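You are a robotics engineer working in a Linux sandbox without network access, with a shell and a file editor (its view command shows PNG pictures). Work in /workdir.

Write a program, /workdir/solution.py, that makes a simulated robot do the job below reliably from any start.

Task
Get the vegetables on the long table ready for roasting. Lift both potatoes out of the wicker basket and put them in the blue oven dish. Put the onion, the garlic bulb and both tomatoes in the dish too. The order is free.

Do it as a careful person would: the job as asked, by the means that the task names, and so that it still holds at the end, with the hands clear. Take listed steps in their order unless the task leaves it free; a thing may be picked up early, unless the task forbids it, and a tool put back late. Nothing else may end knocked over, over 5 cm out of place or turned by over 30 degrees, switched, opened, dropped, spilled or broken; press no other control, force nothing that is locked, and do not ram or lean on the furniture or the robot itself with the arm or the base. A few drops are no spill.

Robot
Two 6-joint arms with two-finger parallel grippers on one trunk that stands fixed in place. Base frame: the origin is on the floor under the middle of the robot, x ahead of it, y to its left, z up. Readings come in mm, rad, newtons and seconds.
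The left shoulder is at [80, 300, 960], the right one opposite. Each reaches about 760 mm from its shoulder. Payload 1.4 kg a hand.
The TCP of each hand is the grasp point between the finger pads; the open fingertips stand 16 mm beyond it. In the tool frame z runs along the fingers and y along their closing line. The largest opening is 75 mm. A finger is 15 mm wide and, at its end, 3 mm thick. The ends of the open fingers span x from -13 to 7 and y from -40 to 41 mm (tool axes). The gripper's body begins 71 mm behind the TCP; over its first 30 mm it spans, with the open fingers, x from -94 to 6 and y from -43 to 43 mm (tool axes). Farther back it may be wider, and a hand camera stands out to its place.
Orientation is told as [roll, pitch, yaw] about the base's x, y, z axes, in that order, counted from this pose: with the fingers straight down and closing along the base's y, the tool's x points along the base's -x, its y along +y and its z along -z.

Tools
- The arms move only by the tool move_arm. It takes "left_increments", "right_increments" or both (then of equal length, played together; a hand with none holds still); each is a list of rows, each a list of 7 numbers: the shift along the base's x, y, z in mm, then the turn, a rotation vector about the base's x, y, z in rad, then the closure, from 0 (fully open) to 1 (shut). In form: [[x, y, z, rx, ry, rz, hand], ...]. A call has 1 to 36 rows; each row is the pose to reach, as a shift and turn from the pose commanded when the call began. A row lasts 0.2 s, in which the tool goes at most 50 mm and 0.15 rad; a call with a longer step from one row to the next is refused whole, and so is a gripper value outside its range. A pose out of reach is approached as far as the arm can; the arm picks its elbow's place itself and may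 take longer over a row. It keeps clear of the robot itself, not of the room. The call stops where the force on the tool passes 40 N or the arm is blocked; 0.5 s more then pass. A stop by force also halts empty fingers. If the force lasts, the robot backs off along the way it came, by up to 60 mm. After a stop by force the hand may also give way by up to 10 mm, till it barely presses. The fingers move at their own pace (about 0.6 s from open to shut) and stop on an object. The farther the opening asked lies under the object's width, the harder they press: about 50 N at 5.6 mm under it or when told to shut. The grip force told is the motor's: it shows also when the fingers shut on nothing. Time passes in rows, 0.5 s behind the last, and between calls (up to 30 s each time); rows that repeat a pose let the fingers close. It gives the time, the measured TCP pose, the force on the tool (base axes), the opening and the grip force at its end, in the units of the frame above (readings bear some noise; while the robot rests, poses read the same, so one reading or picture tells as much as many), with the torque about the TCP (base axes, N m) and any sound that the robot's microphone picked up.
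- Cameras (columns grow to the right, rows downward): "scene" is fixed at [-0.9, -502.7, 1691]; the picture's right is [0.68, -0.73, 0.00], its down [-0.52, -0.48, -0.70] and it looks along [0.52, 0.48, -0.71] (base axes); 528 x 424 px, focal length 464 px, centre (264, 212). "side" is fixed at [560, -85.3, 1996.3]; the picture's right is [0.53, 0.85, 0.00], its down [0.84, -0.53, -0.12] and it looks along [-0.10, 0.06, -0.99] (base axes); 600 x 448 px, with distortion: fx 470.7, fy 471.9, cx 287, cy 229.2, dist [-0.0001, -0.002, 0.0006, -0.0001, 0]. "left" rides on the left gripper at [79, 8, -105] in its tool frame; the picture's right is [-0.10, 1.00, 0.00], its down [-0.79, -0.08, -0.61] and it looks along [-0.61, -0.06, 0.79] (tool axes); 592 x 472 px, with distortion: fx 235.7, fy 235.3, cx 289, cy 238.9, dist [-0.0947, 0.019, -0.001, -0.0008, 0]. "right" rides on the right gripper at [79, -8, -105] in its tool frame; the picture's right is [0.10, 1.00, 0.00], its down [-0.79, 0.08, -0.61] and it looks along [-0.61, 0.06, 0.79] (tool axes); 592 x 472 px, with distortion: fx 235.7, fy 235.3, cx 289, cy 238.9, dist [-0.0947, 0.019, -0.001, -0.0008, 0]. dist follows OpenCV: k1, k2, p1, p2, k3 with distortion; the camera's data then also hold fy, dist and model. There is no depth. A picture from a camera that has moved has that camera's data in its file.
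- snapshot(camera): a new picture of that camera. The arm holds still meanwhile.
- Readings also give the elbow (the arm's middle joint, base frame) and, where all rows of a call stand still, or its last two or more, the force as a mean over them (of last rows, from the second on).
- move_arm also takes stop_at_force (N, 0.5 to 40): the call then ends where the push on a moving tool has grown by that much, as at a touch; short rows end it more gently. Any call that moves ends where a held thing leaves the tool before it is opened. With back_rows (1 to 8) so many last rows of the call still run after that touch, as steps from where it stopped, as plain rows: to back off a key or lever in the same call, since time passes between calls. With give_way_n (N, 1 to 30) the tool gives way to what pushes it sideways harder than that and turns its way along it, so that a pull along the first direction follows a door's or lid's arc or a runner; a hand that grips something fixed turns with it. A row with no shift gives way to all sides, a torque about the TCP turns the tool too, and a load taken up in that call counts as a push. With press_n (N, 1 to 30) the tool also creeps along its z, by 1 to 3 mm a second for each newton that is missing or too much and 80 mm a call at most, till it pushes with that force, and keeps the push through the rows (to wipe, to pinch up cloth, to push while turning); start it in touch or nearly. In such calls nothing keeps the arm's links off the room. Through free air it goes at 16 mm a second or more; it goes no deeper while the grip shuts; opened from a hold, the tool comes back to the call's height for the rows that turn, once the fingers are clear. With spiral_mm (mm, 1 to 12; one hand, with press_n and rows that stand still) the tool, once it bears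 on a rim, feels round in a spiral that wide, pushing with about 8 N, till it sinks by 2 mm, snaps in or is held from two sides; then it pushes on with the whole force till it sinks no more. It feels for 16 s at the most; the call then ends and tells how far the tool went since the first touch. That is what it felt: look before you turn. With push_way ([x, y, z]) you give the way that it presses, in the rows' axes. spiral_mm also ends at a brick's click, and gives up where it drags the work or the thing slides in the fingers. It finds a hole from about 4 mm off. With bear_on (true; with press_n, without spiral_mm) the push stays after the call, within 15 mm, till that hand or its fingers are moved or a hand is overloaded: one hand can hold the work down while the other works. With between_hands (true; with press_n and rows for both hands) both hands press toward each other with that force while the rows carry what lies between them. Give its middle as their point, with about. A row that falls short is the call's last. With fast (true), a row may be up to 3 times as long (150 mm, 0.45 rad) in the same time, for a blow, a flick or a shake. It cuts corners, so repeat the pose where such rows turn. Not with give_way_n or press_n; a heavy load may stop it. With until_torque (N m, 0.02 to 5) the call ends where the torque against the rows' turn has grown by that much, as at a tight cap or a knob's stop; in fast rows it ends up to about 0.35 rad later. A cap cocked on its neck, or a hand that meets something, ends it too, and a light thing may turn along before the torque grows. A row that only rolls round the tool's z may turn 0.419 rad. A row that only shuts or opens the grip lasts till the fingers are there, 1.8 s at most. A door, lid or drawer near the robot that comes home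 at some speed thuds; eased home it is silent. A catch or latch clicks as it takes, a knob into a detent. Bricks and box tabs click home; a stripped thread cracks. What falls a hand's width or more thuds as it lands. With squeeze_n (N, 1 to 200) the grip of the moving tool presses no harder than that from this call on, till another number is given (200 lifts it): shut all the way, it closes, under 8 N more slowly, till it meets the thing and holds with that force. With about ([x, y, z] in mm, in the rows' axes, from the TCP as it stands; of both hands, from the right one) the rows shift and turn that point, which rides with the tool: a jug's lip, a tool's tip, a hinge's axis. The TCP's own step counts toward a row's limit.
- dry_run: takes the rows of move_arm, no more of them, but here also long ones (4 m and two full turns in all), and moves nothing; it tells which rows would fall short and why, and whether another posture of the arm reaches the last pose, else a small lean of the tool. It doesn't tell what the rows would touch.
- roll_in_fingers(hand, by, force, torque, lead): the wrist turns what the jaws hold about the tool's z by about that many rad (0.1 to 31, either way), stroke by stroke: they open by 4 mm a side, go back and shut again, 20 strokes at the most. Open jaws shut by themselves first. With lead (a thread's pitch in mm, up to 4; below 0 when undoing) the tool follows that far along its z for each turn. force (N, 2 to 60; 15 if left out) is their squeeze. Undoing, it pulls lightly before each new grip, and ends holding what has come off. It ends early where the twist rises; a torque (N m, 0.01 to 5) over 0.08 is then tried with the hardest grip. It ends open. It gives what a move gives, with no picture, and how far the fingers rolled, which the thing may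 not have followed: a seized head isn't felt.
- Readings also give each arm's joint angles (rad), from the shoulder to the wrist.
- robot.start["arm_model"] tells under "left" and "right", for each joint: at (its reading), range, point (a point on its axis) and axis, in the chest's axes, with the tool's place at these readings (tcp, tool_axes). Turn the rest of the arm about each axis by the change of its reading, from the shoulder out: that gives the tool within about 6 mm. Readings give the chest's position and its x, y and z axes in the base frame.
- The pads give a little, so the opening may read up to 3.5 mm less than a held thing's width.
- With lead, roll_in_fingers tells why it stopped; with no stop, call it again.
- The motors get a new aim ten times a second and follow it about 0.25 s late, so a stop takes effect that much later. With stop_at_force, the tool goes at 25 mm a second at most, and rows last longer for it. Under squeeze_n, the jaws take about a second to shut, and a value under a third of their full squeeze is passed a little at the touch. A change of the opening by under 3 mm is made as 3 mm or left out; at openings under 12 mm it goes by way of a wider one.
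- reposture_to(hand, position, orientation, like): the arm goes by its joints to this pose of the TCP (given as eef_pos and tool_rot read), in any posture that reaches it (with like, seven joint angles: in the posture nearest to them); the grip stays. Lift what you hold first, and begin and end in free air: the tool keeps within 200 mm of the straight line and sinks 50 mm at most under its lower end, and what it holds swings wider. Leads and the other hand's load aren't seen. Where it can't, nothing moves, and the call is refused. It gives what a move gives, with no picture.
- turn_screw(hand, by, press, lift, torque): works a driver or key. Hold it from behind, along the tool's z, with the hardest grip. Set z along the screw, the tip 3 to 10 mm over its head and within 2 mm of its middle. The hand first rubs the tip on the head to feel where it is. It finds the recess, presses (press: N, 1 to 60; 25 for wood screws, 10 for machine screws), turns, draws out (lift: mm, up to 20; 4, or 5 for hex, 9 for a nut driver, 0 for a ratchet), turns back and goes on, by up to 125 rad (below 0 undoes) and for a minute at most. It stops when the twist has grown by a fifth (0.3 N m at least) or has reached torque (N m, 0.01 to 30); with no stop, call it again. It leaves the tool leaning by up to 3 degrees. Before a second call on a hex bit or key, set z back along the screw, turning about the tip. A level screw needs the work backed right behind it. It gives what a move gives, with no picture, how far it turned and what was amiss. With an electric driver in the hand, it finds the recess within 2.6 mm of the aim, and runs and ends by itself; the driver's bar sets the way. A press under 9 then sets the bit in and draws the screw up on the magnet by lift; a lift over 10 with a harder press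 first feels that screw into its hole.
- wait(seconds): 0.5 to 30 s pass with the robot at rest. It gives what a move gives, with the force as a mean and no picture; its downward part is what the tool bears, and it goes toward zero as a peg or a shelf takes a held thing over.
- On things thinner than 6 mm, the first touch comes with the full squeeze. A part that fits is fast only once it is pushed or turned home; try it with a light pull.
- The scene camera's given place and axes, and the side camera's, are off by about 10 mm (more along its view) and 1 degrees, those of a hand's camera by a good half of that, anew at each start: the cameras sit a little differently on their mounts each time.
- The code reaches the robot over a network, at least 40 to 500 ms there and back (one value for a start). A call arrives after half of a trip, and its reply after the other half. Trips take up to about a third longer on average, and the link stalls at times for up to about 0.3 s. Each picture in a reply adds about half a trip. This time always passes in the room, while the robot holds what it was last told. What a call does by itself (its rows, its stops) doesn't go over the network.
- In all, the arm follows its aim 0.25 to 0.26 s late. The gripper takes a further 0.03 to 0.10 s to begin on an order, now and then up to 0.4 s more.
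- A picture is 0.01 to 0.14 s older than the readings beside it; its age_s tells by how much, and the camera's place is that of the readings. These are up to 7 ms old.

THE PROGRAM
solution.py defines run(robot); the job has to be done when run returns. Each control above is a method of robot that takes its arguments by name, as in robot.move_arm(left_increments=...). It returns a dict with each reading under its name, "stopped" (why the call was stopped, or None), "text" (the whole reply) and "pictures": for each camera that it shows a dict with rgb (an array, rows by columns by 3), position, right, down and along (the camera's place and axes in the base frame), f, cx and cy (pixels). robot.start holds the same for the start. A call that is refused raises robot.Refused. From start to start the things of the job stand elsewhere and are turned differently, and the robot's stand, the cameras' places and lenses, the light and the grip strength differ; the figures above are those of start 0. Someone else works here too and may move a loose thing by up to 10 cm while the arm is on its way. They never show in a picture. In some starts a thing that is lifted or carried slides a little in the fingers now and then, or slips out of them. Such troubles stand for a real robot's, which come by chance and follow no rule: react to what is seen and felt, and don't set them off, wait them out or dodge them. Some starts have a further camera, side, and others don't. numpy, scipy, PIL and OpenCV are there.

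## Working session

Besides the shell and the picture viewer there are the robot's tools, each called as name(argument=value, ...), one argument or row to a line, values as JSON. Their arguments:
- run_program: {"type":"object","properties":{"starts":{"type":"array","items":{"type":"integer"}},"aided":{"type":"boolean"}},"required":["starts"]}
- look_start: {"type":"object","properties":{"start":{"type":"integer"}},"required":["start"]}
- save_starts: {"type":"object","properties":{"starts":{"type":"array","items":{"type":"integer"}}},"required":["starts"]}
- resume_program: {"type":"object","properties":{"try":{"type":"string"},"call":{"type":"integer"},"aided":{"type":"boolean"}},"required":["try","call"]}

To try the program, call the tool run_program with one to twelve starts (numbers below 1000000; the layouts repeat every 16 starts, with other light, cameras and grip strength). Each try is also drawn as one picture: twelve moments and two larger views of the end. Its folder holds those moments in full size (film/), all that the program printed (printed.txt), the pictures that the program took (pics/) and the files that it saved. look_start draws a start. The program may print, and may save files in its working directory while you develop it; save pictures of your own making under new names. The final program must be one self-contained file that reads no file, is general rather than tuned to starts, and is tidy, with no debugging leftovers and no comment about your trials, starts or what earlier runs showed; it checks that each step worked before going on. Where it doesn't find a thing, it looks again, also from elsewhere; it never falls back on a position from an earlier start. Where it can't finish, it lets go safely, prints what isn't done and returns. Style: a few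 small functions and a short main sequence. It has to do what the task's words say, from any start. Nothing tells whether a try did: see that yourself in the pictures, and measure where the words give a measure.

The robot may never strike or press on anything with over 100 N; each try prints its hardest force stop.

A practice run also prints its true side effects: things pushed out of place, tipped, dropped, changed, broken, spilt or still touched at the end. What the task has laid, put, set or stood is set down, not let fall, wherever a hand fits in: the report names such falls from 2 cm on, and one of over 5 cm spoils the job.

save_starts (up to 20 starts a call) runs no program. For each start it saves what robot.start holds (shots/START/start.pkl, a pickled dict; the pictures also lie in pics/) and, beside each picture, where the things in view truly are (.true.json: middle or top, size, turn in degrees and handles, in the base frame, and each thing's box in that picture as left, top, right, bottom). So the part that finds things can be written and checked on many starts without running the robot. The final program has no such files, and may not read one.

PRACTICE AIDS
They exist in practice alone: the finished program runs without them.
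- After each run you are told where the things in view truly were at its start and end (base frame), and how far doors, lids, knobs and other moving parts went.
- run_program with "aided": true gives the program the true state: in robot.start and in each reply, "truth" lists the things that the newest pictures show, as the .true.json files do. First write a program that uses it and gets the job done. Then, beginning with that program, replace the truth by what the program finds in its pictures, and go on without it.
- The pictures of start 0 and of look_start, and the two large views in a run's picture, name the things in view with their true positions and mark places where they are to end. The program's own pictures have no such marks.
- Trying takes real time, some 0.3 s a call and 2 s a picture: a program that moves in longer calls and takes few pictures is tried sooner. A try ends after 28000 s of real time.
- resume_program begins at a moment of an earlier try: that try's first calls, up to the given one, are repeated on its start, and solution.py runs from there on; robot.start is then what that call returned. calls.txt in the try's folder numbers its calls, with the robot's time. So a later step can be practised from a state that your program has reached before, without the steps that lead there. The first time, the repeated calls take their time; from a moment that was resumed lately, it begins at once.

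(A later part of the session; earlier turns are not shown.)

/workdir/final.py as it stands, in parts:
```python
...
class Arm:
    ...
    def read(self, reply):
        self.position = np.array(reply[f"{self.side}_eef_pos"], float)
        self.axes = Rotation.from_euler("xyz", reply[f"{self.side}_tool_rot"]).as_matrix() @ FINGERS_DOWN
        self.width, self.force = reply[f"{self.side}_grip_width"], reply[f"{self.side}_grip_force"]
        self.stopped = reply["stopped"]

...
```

```bash
cd /workdir && grep -n 'PICK\|PRINT\|TROUBLE\|find_vegetables\|DOWN\|SURVEY\|BASKET' runs/017_start48/log.txt | cut -c1-420 | sed -n 14,200p
```

```text
116:   find_vegetables potato [647.  -78.1 921.7] s1.15 err [ -1.   -1.1 -11.3] (0.3s)
119:BASKET 1 {'potato': 1, 'onion': 1, 'garlic': 1, 'tomato': 2}
125:   find_vegetables potato [ 624.1 -407.5  923.2] s1.02 err [ 7.1  4.5 -7.8] (0.2s)
126:PICK potato [ 624.1 -407.5  923.2] s1.02 err [ 7.1  4.5 -7.8] lean 30
149:TROUBLE dish [ 2.2 62.2  0. ]
155:   DOWN potato true z above rest 0 vs planned in dish [  -0.6 -239.9] in tool [13.5  3.6 -7.5]
158:PRINT The potato was not set down in the dish; looking again.
164:   find_vegetables potato [641.8 -77.8 922.6] s1.16 err [ -6.2  -0.8 -10.4] (0.3s)
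170:   find_vegetables potato [649.2 -78.6 921.1] s1.16 err [  1.2  -1.6 -11.9] (0.3s)
173:BASKET 1 {'potato': 1, 'onion': 1, 'garlic': 1, 'tomato': 2}
179:   find_vegetables potato [ 621.3 -407.7  923.1] s1.03 err [ 2.3  2.3 -7.9] (0.2s)
180:PICK potato [ 621.3 -407.7  923.1] s1.03 err [ 2.3  2.3 -7.9] lean 30
202:   DOWN potato true z above rest 2 vs planned in dish [-13.5  -1.9] in tool [10.3  3.1 -5.5]
211:   find_vegetables potato [ 587.5 -170.6  924.3] s1.17 err [-3.5 -2.6 -6.7] | potato [639.9 -79.7 922.6] s1.11 err [ -8.1  -2.7 -10.4] (0.2s)
214:BASKET 1 {'onion': 1, 'garlic': 1, 'tomato': 2}
220:   find_vegetables  (0.2s)
221:SURVEY [520 430] 1 {'onion': 1, 'garlic': 1, 'tomato': 2}
228:   find_vegetables tomato [599.7 394.8 927.5] s1.02 err [-0.3 -1.2 -0.5] | tomato [511.4 242.8 905.7] s0.93 err [  6.4  -2.2 -22.3] (2.6s)
234:   find_vegetables potato [ 590.1 -173.4  931.7] s1.13 err [-0.9 -5.4  0.7] | potato [645.2 -83.6 928. ] s1.13 err [-2.8 -6.6 -5. ] (0.3s)
237:PICK tomato [511.4 242.8 905.7] s0.93 err [  6.4  -2.2 -22.3] lean 5
238:TROUBLE moved tomato [ 52.7 -50.9   0. ]
260:   DOWN tomato true z above rest -4 vs planned in dish [-54.7 384.8] in tool [  56.   335.8 -181.8]
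270:   find_vegetables potato [648.3 -81.3 929.5] s1.12 err [ 0.3 -4.3 -3.5] | potato [ 594.9 -176.7  932.4] s0.97 err [ 2.9 -5.7  1.4] | tomato [ 546.6 -136.4  923.4] s0.84 err [  41.6 -381.4   -4.6] (0.3s)
273:SURVEY [520 430] 1 {'onion': 1, 'garlic': 1, 'tomato': 1}
279:   find_vegetables tomato [600.5 394.9 925.8] s1.03 err [ 0.5 -1.1 -2.2] (2.6s)
280:PICK tomato [600.5 394.9 925.8] s1.03 err [ 0.5 -1.1 -2.2] lean 25
281:TROUBLE moved tomato [ 57.1 -24.2   0. ]
312:   DOWN tomato true z above rest 4 vs planned in dish [-3.7 17.9] in tool [  8.8   0.2 -10.2]
322:   find_vegetables tomato [622.    0.4 936.3] s1.30 err [-2.  -4.6  2.3] | potato [644.9 -84.2 929.7] s1.09 err [-3.1 -7.2 -3.3] | potato [ 596.2 -179.3  931.7] s1.00 err [ 4.2 -8.3  0.7] | tomato [ 544.1 -138.9  923.5] s0.85 err [ -79.9 -143.9  -10.5] (0.3s)
325:SURVEY [520 430] 1 {'onion': 1, 'garlic': 1}
330:   find_vegetables  (2.2s)
331:SURVEY [520 230] 1 {'onion': 1, 'garlic': 1}
336:   find_vegetables onion [642.8 166.  935.4] s0.93 err [-7.2 -4.   3.4] (1.7s)
337:PICK onion [642.8 166.  935.4] s0.93 err [-7.2 -4.   3.4] lean 37
361:   DOWN onion true z above rest 2 vs planned in dish [-2. -1.] in tool [-6.1  1.5  4.6]
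372:   find_vegetables onion [588.6 -70.9 945.9] s1.38 err [-5.4  0.1  7.9] | tomato [625.9   3.1 933.9] s1.29 err [ 1.9 -1.9 -0.1] | potato [ 593.5 -175.8  932.6] s1.02 err [ 1.5 -4.8  1.6] | tomato [ 547.  -136.2  922.6] s0.82 err [ -77.  -141.2  -11.4] (0.4s)
380:   find_vegetables onion [588.9 -68.7 947.1] s1.38 err [-5.1  2.3  9.1] | tomato [625.6   5.5 935.1] s1.29 err [1.6 0.5 1.1] | potato [ 594.7 -173.7  933.8] s1.02 err [ 2.7 -2.7  2.8] | tomato [ 547.8 -134.4  923.8] s0.82 err [ -76.2 -139.4  -10.2] | potato [660.1 -76.5 932.8] s0.80 err [12.1  0.5 -0.2] (0.4s)
383:SURVEY [520 230] 1 {'garlic': 1}
387:   find_vegetables  (1.6s)
388:SURVEY [ 520 -230] 1 {'garlic': 1}
393:   find_vegetables  (0.8s)
394:SURVEY [ 520 -430] 1 {'garlic': 1}
398:   find_vegetables  (1.3s)
399:SURVEY [480  40] 1 {'garlic': 1}
404:   find_vegetables  (1.1s)
405:SURVEY [480 -40] 1 {'garlic': 1}
410:   find_vegetables  (1.3s)
411:SURVEY [480 620] 1 {'garlic': 1}
416:   find_vegetables  (1.9s)
417:SURVEY [ 480 -620] 1 {'garlic': 1}
422:   find_vegetables  (1.7s)
430:   find_vegetables onion [586.5 -71.8 935.1] s1.40 err [-7.5 -0.8 -2.9] | tomato [621.6   6.2 923.2] s1.29 err [ -2.4   1.2 -10.8] | potato [ 589.5 -171.3  924.8] s1.12 err [-2.5 -0.3 -6.2] | potato [648.2 -73.1 921.6] s0.74 err [  0.2   3.9 -11.4] (0.3s)
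438:   find_vegetables onion [594.2 -72.5 934.8] s1.40 err [ 0.2 -1.5 -3.2] | tomato [629.6   5.5 922.9] s1.29 err [  5.6   0.5 -11.1] | potato [ 597.1 -171.9  924.4] s1.12 err [ 5.1 -0.9 -6.6] | potato [656.  -73.9 921.3] s0.74 err [  8.    3.1 -11.7] (0.3s)
441:BASKET -1 {'garlic': 1, 'tomato': 1}
447:   find_vegetables  (0.2s)
448:SURVEY [520 430] -1 {'garlic': 1, 'tomato': 1}
454:   find_vegetables  (2.3s)
455:SURVEY [520 230] -1 {'garlic': 1, 'tomato': 1}
460:   find_vegetables tomato [505.8 248.4 927.8] s1.20 err [ 0.8  3.4 -0.2] (2.2s)
468:   find_vegetables onion [586.5 -73.5 945.8] s1.42 err [-7.5 -2.5  7.8] | tomato [623.9   0.7 934.2] s1.30 err [-0.1 -4.3  0.2] | potato [ 590.2 -178.4  932.4] s0.97 err [-1.8 -7.4  1.4] | potato [664.7 -82.7 931.9] s0.80 err [16.7 -5.7 -1.1] (0.5s)
476:   find_vegetables onion [588.9 -68.7 946.9] s1.42 err [-5.1  2.3  8.9] | tomato [625.3   6.  935.3] s1.30 err [1.3 1.  1.3] | potato [ 594.  -173.5  933.5] s0.97 err [ 2.  -2.5  2.5] | potato [667.2 -76.8 933. ] s0.80 err [19.2  0.2  0. ] (0.3s)
479:PICK tomato [505.8 248.4 927.8] s1.20 err [ 0.8  3.4 -0.2] lean 5
512:   DOWN tomato true z above rest 27 vs planned in dish [-9.5  5.5] in tool [ 0.2  1.7 -5.8]
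523:   find_vegetables onion [590.  -71.3 944.1] s1.39 err [-4.  -0.3  6.1] | tomato [624.4   3.6 935.3] s1.27 err [ 0.4 -1.4  1.3] | tomato [ 528.  -113.7  927. ] s1.18 err [ 6.  -4.7 -9. ] | potato [ 593.5 -175.4  933. ] s0.83 err [ 1.5 -4.4  2. ] | potato [658.7 -52.5 931.5] s0.77 err [10.7 24.5 -1.5] (0.4s)
526:SURVEY [520 230] -1 {'garlic': 1}
530:   find_vegetables  (1.4s)
531:SURVEY [ 520 -230] -1 {'garlic': 1}
536:   find_vegetables  (0.8s)
537:SURVEY [ 520 -430] -1 {'garlic': 1}
541:   find_vegetables  (1.0s)
542:SURVEY [480  40] -1 {'garlic': 1}
547:   find_vegetables  (1.3s)
548:SURVEY [480 -40] -1 {'garlic': 1}
553:   find_vegetables  (0.9s)
554:SURVEY [480 620] -1 {'garlic': 1}
559:   find_vegetables  (1.4s)
560:SURVEY [ 480 -620] -1 {'garlic': 1}
565:   find_vegetables  (1.4s)
573:   find_vegetables onion [590.7 -73.  938.2] s1.42 err [-3.3 -2.   0.2] | tomato [626.2   5.2 926.4] s1.26 err [ 2.2  0.2 -7.6] | tomato [ 528.5 -110.3  916.9] s1.12 err [  6.5  -1.3 -19.1] | potato [ 602.9 -173.4  923.5] s1.10 err [10.9 -2.4 -7.5] | potato [657.5 -48.2 924.8] s0.77 err [ 9.5 28.8 -8.2] (0.4s)
576:BASKET 1 {'garlic': 1}
582:   find_vegetables  (0.2s)
583:SURVEY [520 430] 1 {'garlic': 1}
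588:   find_vegetables  (2.0s)
589:SURVEY [520 230] 1 {'garlic': 1}
593:   find_vegetables  (1.4s)
594:SURVEY [ 520 -230] 1 {'garlic': 1}
599:   find_vegetables  (0.8s)
600:SURVEY [ 520 -430] 1 {'garlic': 1}
604:   find_vegetables  (1.7s)
605:SURVEY [480  40] 1 {'garlic': 1}
610:   find_vegetables  (1.3s)
611:SURVEY [480 -40] 1 {'garlic': 1}
616:   find_vegetables  (1.4s)
617:SURVEY [480 620] 1 {'garlic': 1}
622:   find_vegetables garlic [411.8 621.1 894.6] s0.73 err [-141.2  761.1  -36.4] (2.0s)
630:   find_vegetables onion [587.2 -74.1 945. ] s1.40 err [-6.8 -3.1  7. ] | tomato [624.4  -0.7 933.4] s1.30 err [ 0.4 -5.7 -0.6] | tomato [ 525.6 -116.9  926. ] s1.16 err [  3.6  -7.9 -10. ] | potato [ 587.8 -199.6  932. ] s0.84 err [ -4.2 -28.6   1. ] | potato [ 607.8 -168.7  931.9] s0.76 err [15.8  2.3  0.9] (0.4s)
633:PICK garlic [411.8 621.1 894.6] s0.73 err [-141.2  761.1  -36.4] lean 5
640:PRINT The garlic was not set down in the dish; looking again.
641:SURVEY [480 620] 1 {'garlic': 1}
645:   find_vegetables garlic [413.7 625.1 890.8] s0.76 err [-139.3  765.1  -40.2] (1.5s)
646:PICK garlic [413.7 625.1 890.8] s0.76 err [-139.3  765.1  -40.2] lean 7
653:PRINT The garlic was not set down in the dish; looking again.
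654:SURVEY [480 620] 1 {'garlic': 1}
658:   find_vegetables  (1.8s)
659:SURVEY [ 480 -620] 1 {'garlic': 1}
664:   find_vegetables garlic [ 411.5 -568.3  895.6] s0.70 err [-141.5 -428.3  -35.4] (1.9s)
672:   find_vegetables onion [585.6 -72.1 934.9] s1.42 err [-8.4 -1.1 -3.1] | tomato [620.    6.  923.7] s1.26 err [ -4.    1.  -10.3] | tomato [ 526.1 -109.7  913.8] s1.09 err [  4.1  -0.7 -22.2] | potato [ 596.1 -171.9  921.1] s1.06 err [ 4.1 -0.9 -9.9] (0.4s)
680:   find_vegetables onion [593.2 -72.9 935.7] s1.42 err [-0.8 -1.9 -2.3] | tomato [627.6   5.2 924.5] s1.26 err [ 3.6  0.2 -9.5] | tomato [ 533.7 -110.5  914.6] s1.09 err [ 11.7  -1.5 -21.4] | potato [ 603.6 -172.7  921.9] s1.06 err [11.6 -1.7 -9.1] (0.5s)
683:PICK garlic [ 411.5 -568.3  895.6] s0.70 err [-141.5 -428.3  -35.4] lean 5
690:PRINT The garlic was not set down in the dish; looking again.
691:SURVEY [ 480 -620] 1 {'potato': 1, 'garlic': 1}
696:   find_vegetables garlic [ 412.4 -572.   896. ] s0.71 err [-140.6 -432.   -35. ] (3.6s)
697:PICK garlic [ 412.4 -572.   896. ] s0.71 err [-140.6 -432.   -35. ] lean 5
704:PRINT The garlic was not set down in the dish; looking again.
705:SURVEY [ 480 -620] 1 {'potato': 1, 'garlic': 1}
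710:   find_vegetables garlic [ 412.3 -571.   894.8] s0.70 err [-140.7 -431.   -36.2] (3.9s)
718:   find_vegetables onion [590.5 -71.8 937.5] s1.41 err [-3.5 -0.8 -0.5] | tomato [627.6   6.9 924.2] s1.27 err [ 3.6  1.9 -9.8] | tomato [ 529.9 -108.4  916. ] s1.13 err [  7.9   0.6 -20. ] | potato [ 602.1 -172.2  923. ] s1.07 err [10.1 -1.2 -8. ] (0.4s)
726:   find_vegetables onion [588.5 -73.7 936.3] s1.41 err [-5.5 -2.7 -1.7] | tomato [626.7   4.5 923. ] s1.27 err [  2.7  -0.5 -11. ] | tomato [ 527.4 -109.4  914.8] s1.13 err [  5.4  -0.4 -21.2] | potato [ 598.7 -174.2  921.8] s1.07 err [ 6.7 -3.2 -9.2] (0.5s)
730:PRINT Not done; not seen in the dish: potato, garlic.
```

View /workdir/runs/017_start48/film.png

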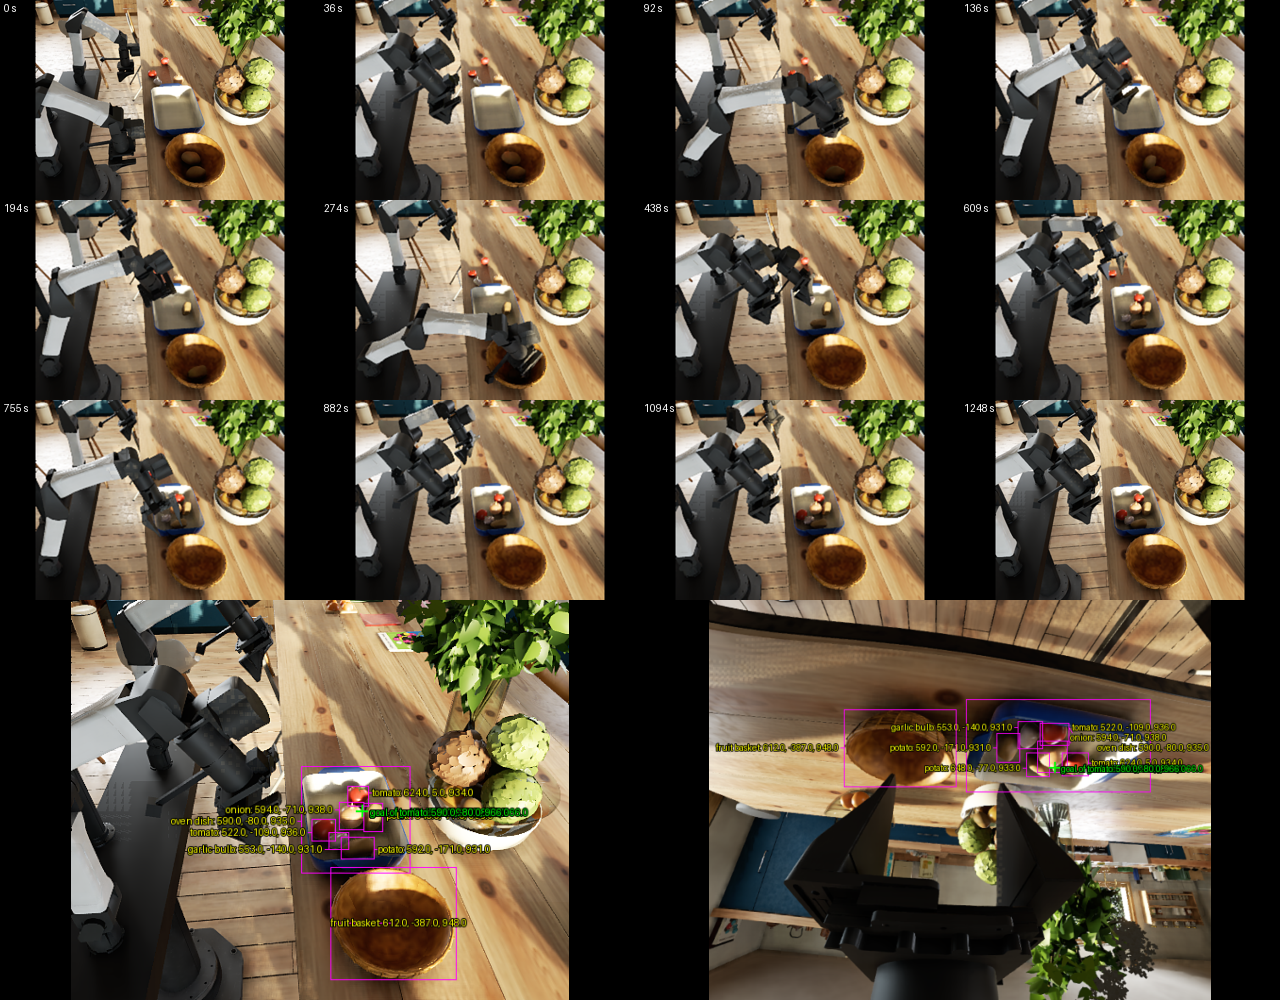

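```bash
cd /workdir && cp final.py final_v5.py && cp final.py solution.py && python -m pyflakes solution.py 2>&1 | head; python -c "import ast;ast.parse(open('solution.py').read())"; awk 'length>120' solution.py | wc -l; grep -n 'truth\|open(\|pickle' solution.py
```

```text
python3.13: No module named pyflakes
0
```

run_program(
  starts=[112,113,114,115,116,117,118,119,120,121,122,123],
)

```text
start 112: the program ran to its end; ended at 452 s after 232 calls; force stops 0; side effects: none; picture: runs/018_start112/film.png
truly, at the start (base frame, mm): potato middle [608.0, -349.0, 933.0], turned 176.0 degrees; oven dish middle [590.0, -80.0, 935.0], turned -90.0 degrees; potato middle [611.0, -412.0, 934.0], turned 177.0 degrees; onion middle [650.0, 170.0, 932.0], turned 180.0 degrees; garlic bulb middle [530.0, 170.0, 925.0], turned 180.0 degrees; tomato middle [600.0, 396.0, 928.0], turned -2.0 degrees; tomato middle [505.0, 245.0, 928.0], turned -56.0 degrees; fruit basket middle [610.0, -380.0, 948.0], turned 180.0 degrees
truly, at the end (base frame, mm): potato middle [611.0, -166.0, 933.0], turned -159.0 degrees; oven dish middle [590.0, -80.0, 935.0], turned -90.0 degrees; potato middle [617.0, -85.0, 933.0], turned -165.0 degrees; onion middle [613.0, -2.0, 938.0], turned 144.0 degrees; garlic bulb middle [549.0, -7.0, 931.0], turned -168.0 degrees; tomato middle [566.0, -77.0, 936.0], turned -35.0 degrees; tomato middle [564.0, -143.0, 934.0], turned -71.0 degrees; fruit basket middle [609.0, -379.0, 948.0], turned 178.0 degrees
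All six vegetables are in the dish.

start 113: the program ran to its end; ended at 459 s after 220 calls; force stops 0; side effects: none; picture: runs/018_start113/film.png
truly, at the start (base frame, mm): potato middle [508.0, -299.0, 933.0], turned 176.0 degrees; oven dish middle [490.0, -30.0, 935.0], turned -90.0 degrees; potato middle [511.0, -362.0, 934.0], turned 177.0 degrees; onion middle [550.0, 220.0, 932.0], turned 180.0 degrees; garlic bulb middle [430.0, 220.0, 925.0], turned 180.0 degrees; tomato middle [448.0, 416.0, 928.0], turned -173.0 degrees; tomato middle [485.0, 318.0, 928.0], turned 124.0 degrees; fruit basket middle [510.0, -330.0, 948.0], turned 180.0 degrees
truly, at the end (base frame, mm): potato middle [543.0, -85.0, 933.0], turned 176.0 degrees; oven dish middle [490.0, -30.0, 935.0], turned -90.0 degrees; potato middle [514.0, -12.0, 933.0], turned -132.0 degrees; onion middle [463.0, 18.0, 938.0], turned 142.0 degrees; garlic bulb middle [454.0, -46.0, 931.0], turned 173.0 degrees; tomato middle [539.0, 60.0, 934.0], turned 104.0 degrees; tomato middle [466.0, -105.0, 934.0], turned 78.0 degrees; fruit basket middle [511.0, -329.0, 948.0], turned 178.0 degrees; kiwi middle [737.0, -119.0, 1025.0], turned -43.0 degrees; apple middle [722.0, -67.0, 1007.0], turned -73.0 degrees
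All six vegetables are in the dish.

start 114: the program ran to its end; ended at 454 s after 241 calls; force stops 0; side effects: none; picture: runs/018_start114/film.png
truly, at the start (base frame, mm): potato middle [558.0, -299.0, 933.0], turned 176.0 degrees; oven dish middle [540.0, -30.0, 935.0], turned -90.0 degrees; potato middle [561.0, -362.0, 934.0], turned 177.0 degrees; onion middle [600.0, 220.0, 932.0], turned 180.0 degrees; garlic bulb middle [480.0, 220.0, 925.0], turned 180.0 degrees; tomato middle [523.0, 434.0, 928.0], turned 25.0 degrees; tomato middle [414.0, 202.0, 928.0], turned 90.0 degrees; fruit basket middle [560.0, -330.0, 948.0], turned 180.0 degrees
truly, at the end (base frame, mm): potato middle [601.0, -19.0, 933.0], turned -156.0 degrees; oven dish middle [540.0, -30.0, 935.0], turned -90.0 degrees; potato middle [573.0, -123.0, 933.0], turned -144.0 degrees; onion middle [554.0, 53.0, 938.0], turned 149.0 degrees; garlic bulb middle [502.0, 30.0, 931.0], turned -128.0 degrees; tomato middle [522.0, -103.0, 935.0], turned -12.0 degrees; tomato middle [507.0, -40.0, 934.0], turned 76.0 degrees; fruit basket middle [562.0, -332.0, 948.0], turned 178.0 degrees
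All six vegetables are in the dish.

start 115: the program ran to its end; ended at 418 s after 210 calls; force stops 0; side effects: none; picture: runs/018_start115/film.png
truly, at the start (base frame, mm): potato middle [508.0, -299.0, 933.0], turned 176.0 degrees; oven dish middle [490.0, -30.0, 935.0], turned -90.0 degrees; potato middle [511.0, -362.0, 934.0], turned 177.0 degrees; onion middle [550.0, 220.0, 932.0], turned 180.0 degrees; garlic bulb middle [430.0, 220.0, 925.0], turned 180.0 degrees; tomato middle [499.0, 416.0, 928.0], turned -129.0 degrees; tomato middle [430.0, 299.0, 928.0], turned 158.0 degrees; fruit basket middle [510.0, -330.0, 948.0], turned 180.0 degrees
truly, at the end (base frame, mm): potato middle [543.0, -90.0, 933.0], turned -174.0 degrees; oven dish middle [490.0, -30.0, 935.0], turned -90.0 degrees; potato middle [540.0, -32.0, 933.0], turned -144.0 degrees; onion middle [483.0, -39.0, 938.0], turned 163.0 degrees; garlic bulb middle [438.0, 47.0, 931.0], turned 159.0 degrees; tomato middle [541.0, 35.0, 934.0], turned -172.0 degrees; tomato middle [458.0, -107.0, 934.0], turned 127.0 degrees; fruit basket middle [511.0, -330.0, 948.0], turned 179.0 degrees; kiwi middle [737.0, -119.0, 1025.0], turned -43.0 degrees; apple middle [722.0, -67.0, 1007.0], turned -73.0 degrees
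All six vegetables are in the dish.

start 116: the program ran to its end; ended at 409 s after 207 calls; force stops 0; side effects: none; picture: runs/018_start116/film.png
truly, at the start (base frame, mm): potato middle [508.0, -249.0, 933.0], turned 176.0 degrees; oven dish middle [490.0, 20.0, 935.0], turned -90.0 degrees; potato middle [511.0, -312.0, 934.0], turned 177.0 degrees; onion middle [504.0, 306.0, 932.0], turned -177.0 degrees; garlic bulb middle [430.0, 270.0, 925.0], turned 180.0 degrees; tomato middle [494.0, 471.0, 928.0], turned 48.0 degrees; tomato middle [398.0, 500.0, 928.0], turned -64.0 degrees; fruit basket middle [510.0, -280.0, 948.0], turned 180.0 degrees
truly, at the end (base frame, mm): potato middle [538.0, -45.0, 933.0], turned -166.0 degrees; oven dish middle [490.0, 20.0, 935.0], turned -90.0 degrees; potato middle [456.0, -34.0, 933.0], turned -148.0 degrees; onion middle [520.0, 17.0, 939.0], turned 156.0 degrees; garlic bulb middle [441.0, 95.0, 931.0], turned 144.0 degrees; tomato middle [448.0, 36.0, 934.0], turned -8.0 degrees; tomato middle [535.0, 101.0, 934.0], turned -147.0 degrees; fruit basket middle [510.0, -280.0, 948.0], turned 180.0 degrees; kiwi middle [737.0, -69.0, 1025.0], turned -43.0 degrees; artichoke middle [737.0, 40.0, 1087.0], turned -112.0 degrees
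All six vegetables are in the dish.

start 117: the program ran to its end; ended at 541 s after 257 calls; force stops 0; side effects: none; picture: runs/018_start117/film.png
truly, at the start (base frame, mm): potato middle [608.0, -249.0, 933.0], turned 176.0 degrees; oven dish middle [590.0, 20.0, 935.0], turned -90.0 degrees; potato middle [611.0, -312.0, 934.0], turned 177.0 degrees; onion middle [650.0, 270.0, 932.0], turned 180.0 degrees; garlic bulb middle [530.0, 270.0, 925.0], turned 180.0 degrees; tomato middle [564.0, 384.0, 928.0], turned 123.0 degrees; tomato middle [519.0, 478.0, 928.0], turned 99.0 degrees; fruit basket middle [610.0, -280.0, 948.0], turned 180.0 degrees
truly, at the end (base frame, mm): potato middle [586.0, -18.0, 933.0], turned 177.0 degrees; oven dish middle [590.0, 20.0, 935.0], turned -90.0 degrees; potato middle [633.0, 38.0, 933.0], turned -144.0 degrees; onion middle [520.0, 74.0, 938.0], turned -132.0 degrees; garlic bulb middle [543.0, 17.0, 931.0], turned -141.0 degrees; tomato middle [600.0, 105.0, 934.0], turned 56.0 degrees; tomato middle [592.0, -70.0, 935.0], turned 20.0 degrees; fruit basket middle [608.0, -282.0, 948.0], turned -177.0 degrees
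All six vegetables are in the dish.

start 118: the program ran to its end; ended at 440 s after 227 calls; force stops 0; side effects: none; picture: runs/018_start118/film.png
truly, at the start (base frame, mm): potato middle [608.0, -349.0, 933.0], turned 176.0 degrees; oven dish middle [590.0, -80.0, 935.0], turned -90.0 degrees; potato middle [611.0, -412.0, 934.0], turned 177.0 degrees; onion middle [650.0, 170.0, 932.0], turned 180.0 degrees; garlic bulb middle [530.0, 170.0, 925.0], turned 180.0 degrees; tomato middle [606.0, 347.0, 928.0], turned 88.0 degrees; tomato middle [497.0, 398.0, 928.0], turned -95.0 degrees; fruit basket middle [610.0, -380.0, 948.0], turned 180.0 degrees
truly, at the end (base frame, mm): potato middle [632.0, -83.0, 933.0], turned -149.0 degrees; oven dish middle [590.0, -80.0, 935.0], turned -90.0 degrees; potato middle [610.0, -174.0, 933.0], turned -144.0 degrees; onion middle [613.0, -5.0, 938.0], turned 141.0 degrees; garlic bulb middle [555.0, -27.0, 931.0], turned 178.0 degrees; tomato middle [574.0, -80.0, 934.0], turned 61.0 degrees; tomato middle [528.0, -148.0, 933.0], turned -130.0 degrees; fruit basket middle [605.0, -379.0, 948.0], turned 178.0 degrees
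All six vegetables are in the dish.

start 119: the program ran to its end; ended at 497 s after 269 calls; force stops 0; side effects: none; picture: runs/018_start119/film.png
truly, at the start (base frame, mm): potato middle [558.0, -349.0, 933.0], turned 176.0 degrees; oven dish middle [540.0, -80.0, 935.0], turned -90.0 degrees; potato middle [561.0, -412.0, 934.0], turned 177.0 degrees; onion middle [600.0, 170.0, 932.0], turned 180.0 degrees; garlic bulb middle [480.0, 170.0, 925.0], turned 180.0 degrees; tomato middle [600.0, 280.0, 928.0], turned -180.0 degrees; tomato middle [493.0, 331.0, 928.0], turned -63.0 degrees; fruit basket middle [560.0, -380.0, 948.0], turned 180.0 degrees
truly, at the end (base frame, mm): potato middle [584.0, -69.0, 933.0], turned -163.0 degrees; oven dish middle [540.0, -80.0, 935.0], turned -90.0 degrees; potato middle [580.0, -130.0, 933.0], turned -146.0 degrees; onion middle [546.0, 11.0, 938.0], turned 128.0 degrees; garlic bulb middle [497.0, -1.0, 931.0], turned -163.0 degrees; tomato middle [532.0, -55.0, 934.0], turned 163.0 degrees; tomato middle [513.0, -141.0, 933.0], turned -97.0 degrees; fruit basket middle [561.0, -382.0, 948.0], turned 179.0 degrees; kiwi middle [787.0, -169.0, 1025.0], turned -43.0 degrees
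All six vegetables are in the dish.

start 120: the program ran to its end; ended at 438 s after 209 calls; force stops 0; side effects: none; picture: runs/018_start120/film.png
truly, at the start (base frame, mm): potato middle [508.0, -299.0, 933.0], turned 176.0 degrees; oven dish middle [490.0, -30.0, 935.0], turned -90.0 degrees; potato middle [511.0, -362.0, 934.0], turned 177.0 degrees; onion middle [550.0, 220.0, 932.0], turned 180.0 degrees; garlic bulb middle [430.0, 220.0, 925.0], turned 180.0 degrees; tomato middle [550.0, 330.0, 928.0], turned -180.0 degrees; tomato middle [417.0, 340.0, 928.0], turned -130.0 degrees; fruit basket middle [510.0, -330.0, 948.0], turned 180.0 degrees
truly, at the end (base frame, mm): potato middle [539.0, -99.0, 933.0], turned -174.0 degrees; oven dish middle [490.0, -30.0, 935.0], turned -90.0 degrees; potato middle [532.0, -33.0, 933.0], turned -125.0 degrees; onion middle [482.0, -26.0, 938.0], turned 161.0 degrees; garlic bulb middle [446.0, 50.0, 931.0], turned -176.0 degrees; tomato middle [518.0, 37.0, 934.0], turned 147.0 degrees; tomato middle [463.0, -110.0, 934.0], turned -168.0 degrees; fruit basket middle [510.0, -331.0, 948.0], turned 179.0 degrees; kiwi middle [737.0, -119.0, 1025.0], turned -43.0 degrees; apple middle [722.0, -67.0, 1007.0], turned -73.0 degrees
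All six vegetables are in the dish.

start 121: the program ran to its end; ended at 429 s after 215 calls; force stops 0; side effects: none; picture: runs/018_start121/film.png
truly, at the start (base frame, mm): potato middle [558.0, -249.0, 933.0], turned 176.0 degrees; oven dish middle [540.0, 20.0, 935.0], turned -90.0 degrees; potato middle [561.0, -312.0, 934.0], turned 177.0 degrees; onion middle [520.0, 365.0, 932.0], turned -12.0 degrees; garlic bulb middle [480.0, 270.0, 925.0], turned 180.0 degrees; tomato middle [600.0, 380.0, 928.0], turned -180.0 degrees; tomato middle [472.0, 476.0, 928.0], turned 18.0 degrees; fruit basket middle [560.0, -280.0, 948.0], turned 180.0 degrees
truly, at the end (base frame, mm): potato middle [604.0, 37.0, 933.0], turned -141.0 degrees; oven dish middle [540.0, 20.0, 935.0], turned -90.0 degrees; potato middle [565.0, -69.0, 933.0], turned -132.0 degrees; onion middle [591.0, 93.0, 938.0], turned -52.0 degrees; garlic bulb middle [517.0, 95.0, 931.0], turned 144.0 degrees; tomato middle [509.0, 22.0, 934.0], turned 140.0 degrees; tomato middle [497.0, -49.0, 935.0], turned -18.0 degrees; fruit basket middle [560.0, -281.0, 948.0], turned 180.0 degrees
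All six vegetables are in the dish.

start 122: the program ran to its end; ended at 468 s after 216 calls; force stops 0; side effects: none; picture: runs/018_start122/film.png
truly, at the start (base frame, mm): potato middle [558.0, -249.0, 933.0], turned 176.0 degrees; oven dish middle [540.0, 20.0, 935.0], turned -90.0 degrees; potato middle [561.0, -312.0, 934.0], turned 177.0 degrees; onion middle [600.0, 270.0, 932.0], turned 180.0 degrees; garlic bulb middle [480.0, 270.0, 925.0], turned 180.0 degrees; tomato middle [511.0, 480.0, 928.0], turned 95.0 degrees; tomato middle [500.0, 394.0, 928.0], turned -109.0 degrees; fruit basket middle [560.0, -280.0, 948.0], turned 180.0 degrees
truly, at the end (base frame, mm): potato middle [573.0, -53.0, 933.0], turned -158.0 degrees; oven dish middle [540.0, 20.0, 935.0], turned -90.0 degrees; potato middle [594.0, 24.0, 933.0], turned -144.0 degrees; onion middle [511.0, 65.0, 938.0], turned 167.0 degrees; garlic bulb middle [529.0, 19.0, 931.0], turned 154.0 degrees; tomato middle [566.0, 82.0, 934.0], turned 50.0 degrees; tomato middle [498.0, -44.0, 933.0], turned -142.0 degrees; fruit basket middle [558.0, -280.0, 948.0], turned -180.0 degrees
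All six vegetables are in the dish.

start 123: the program ran to its end; ended at 463 s after 228 calls; force stops 0; side effects: none; picture: runs/018_start123/film.png
truly, at the start (base frame, mm): potato middle [608.0, -349.0, 933.0], turned 176.0 degrees; oven dish middle [590.0, -80.0, 935.0], turned -90.0 degrees; potato middle [611.0, -412.0, 934.0], turned 177.0 degrees; onion middle [650.0, 170.0, 932.0], turned 180.0 degrees; garlic bulb middle [530.0, 170.0, 925.0], turned 180.0 degrees; tomato middle [547.0, 298.0, 928.0], turned -102.0 degrees; tomato middle [473.0, 387.0, 928.0], turned 96.0 degrees; fruit basket middle [610.0, -380.0, 948.0], turned 180.0 degrees
truly, at the end (base frame, mm): potato middle [647.0, -65.0, 933.0], turned -147.0 degrees; oven dish middle [590.0, -80.0, 935.0], turned -90.0 degrees; potato middle [589.0, -163.0, 933.0], turned -158.0 degrees; onion middle [626.0, 12.0, 938.0], turned 129.0 degrees; garlic bulb middle [563.0, -20.0, 931.0], turned 178.0 degrees; tomato middle [572.0, -102.0, 934.0], turned -132.0 degrees; tomato middle [540.0, -160.0, 936.0], turned 69.0 degrees; fruit basket middle [606.0, -380.0, 948.0], turned 179.0 degrees
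All six vegetables are in the dish.
```

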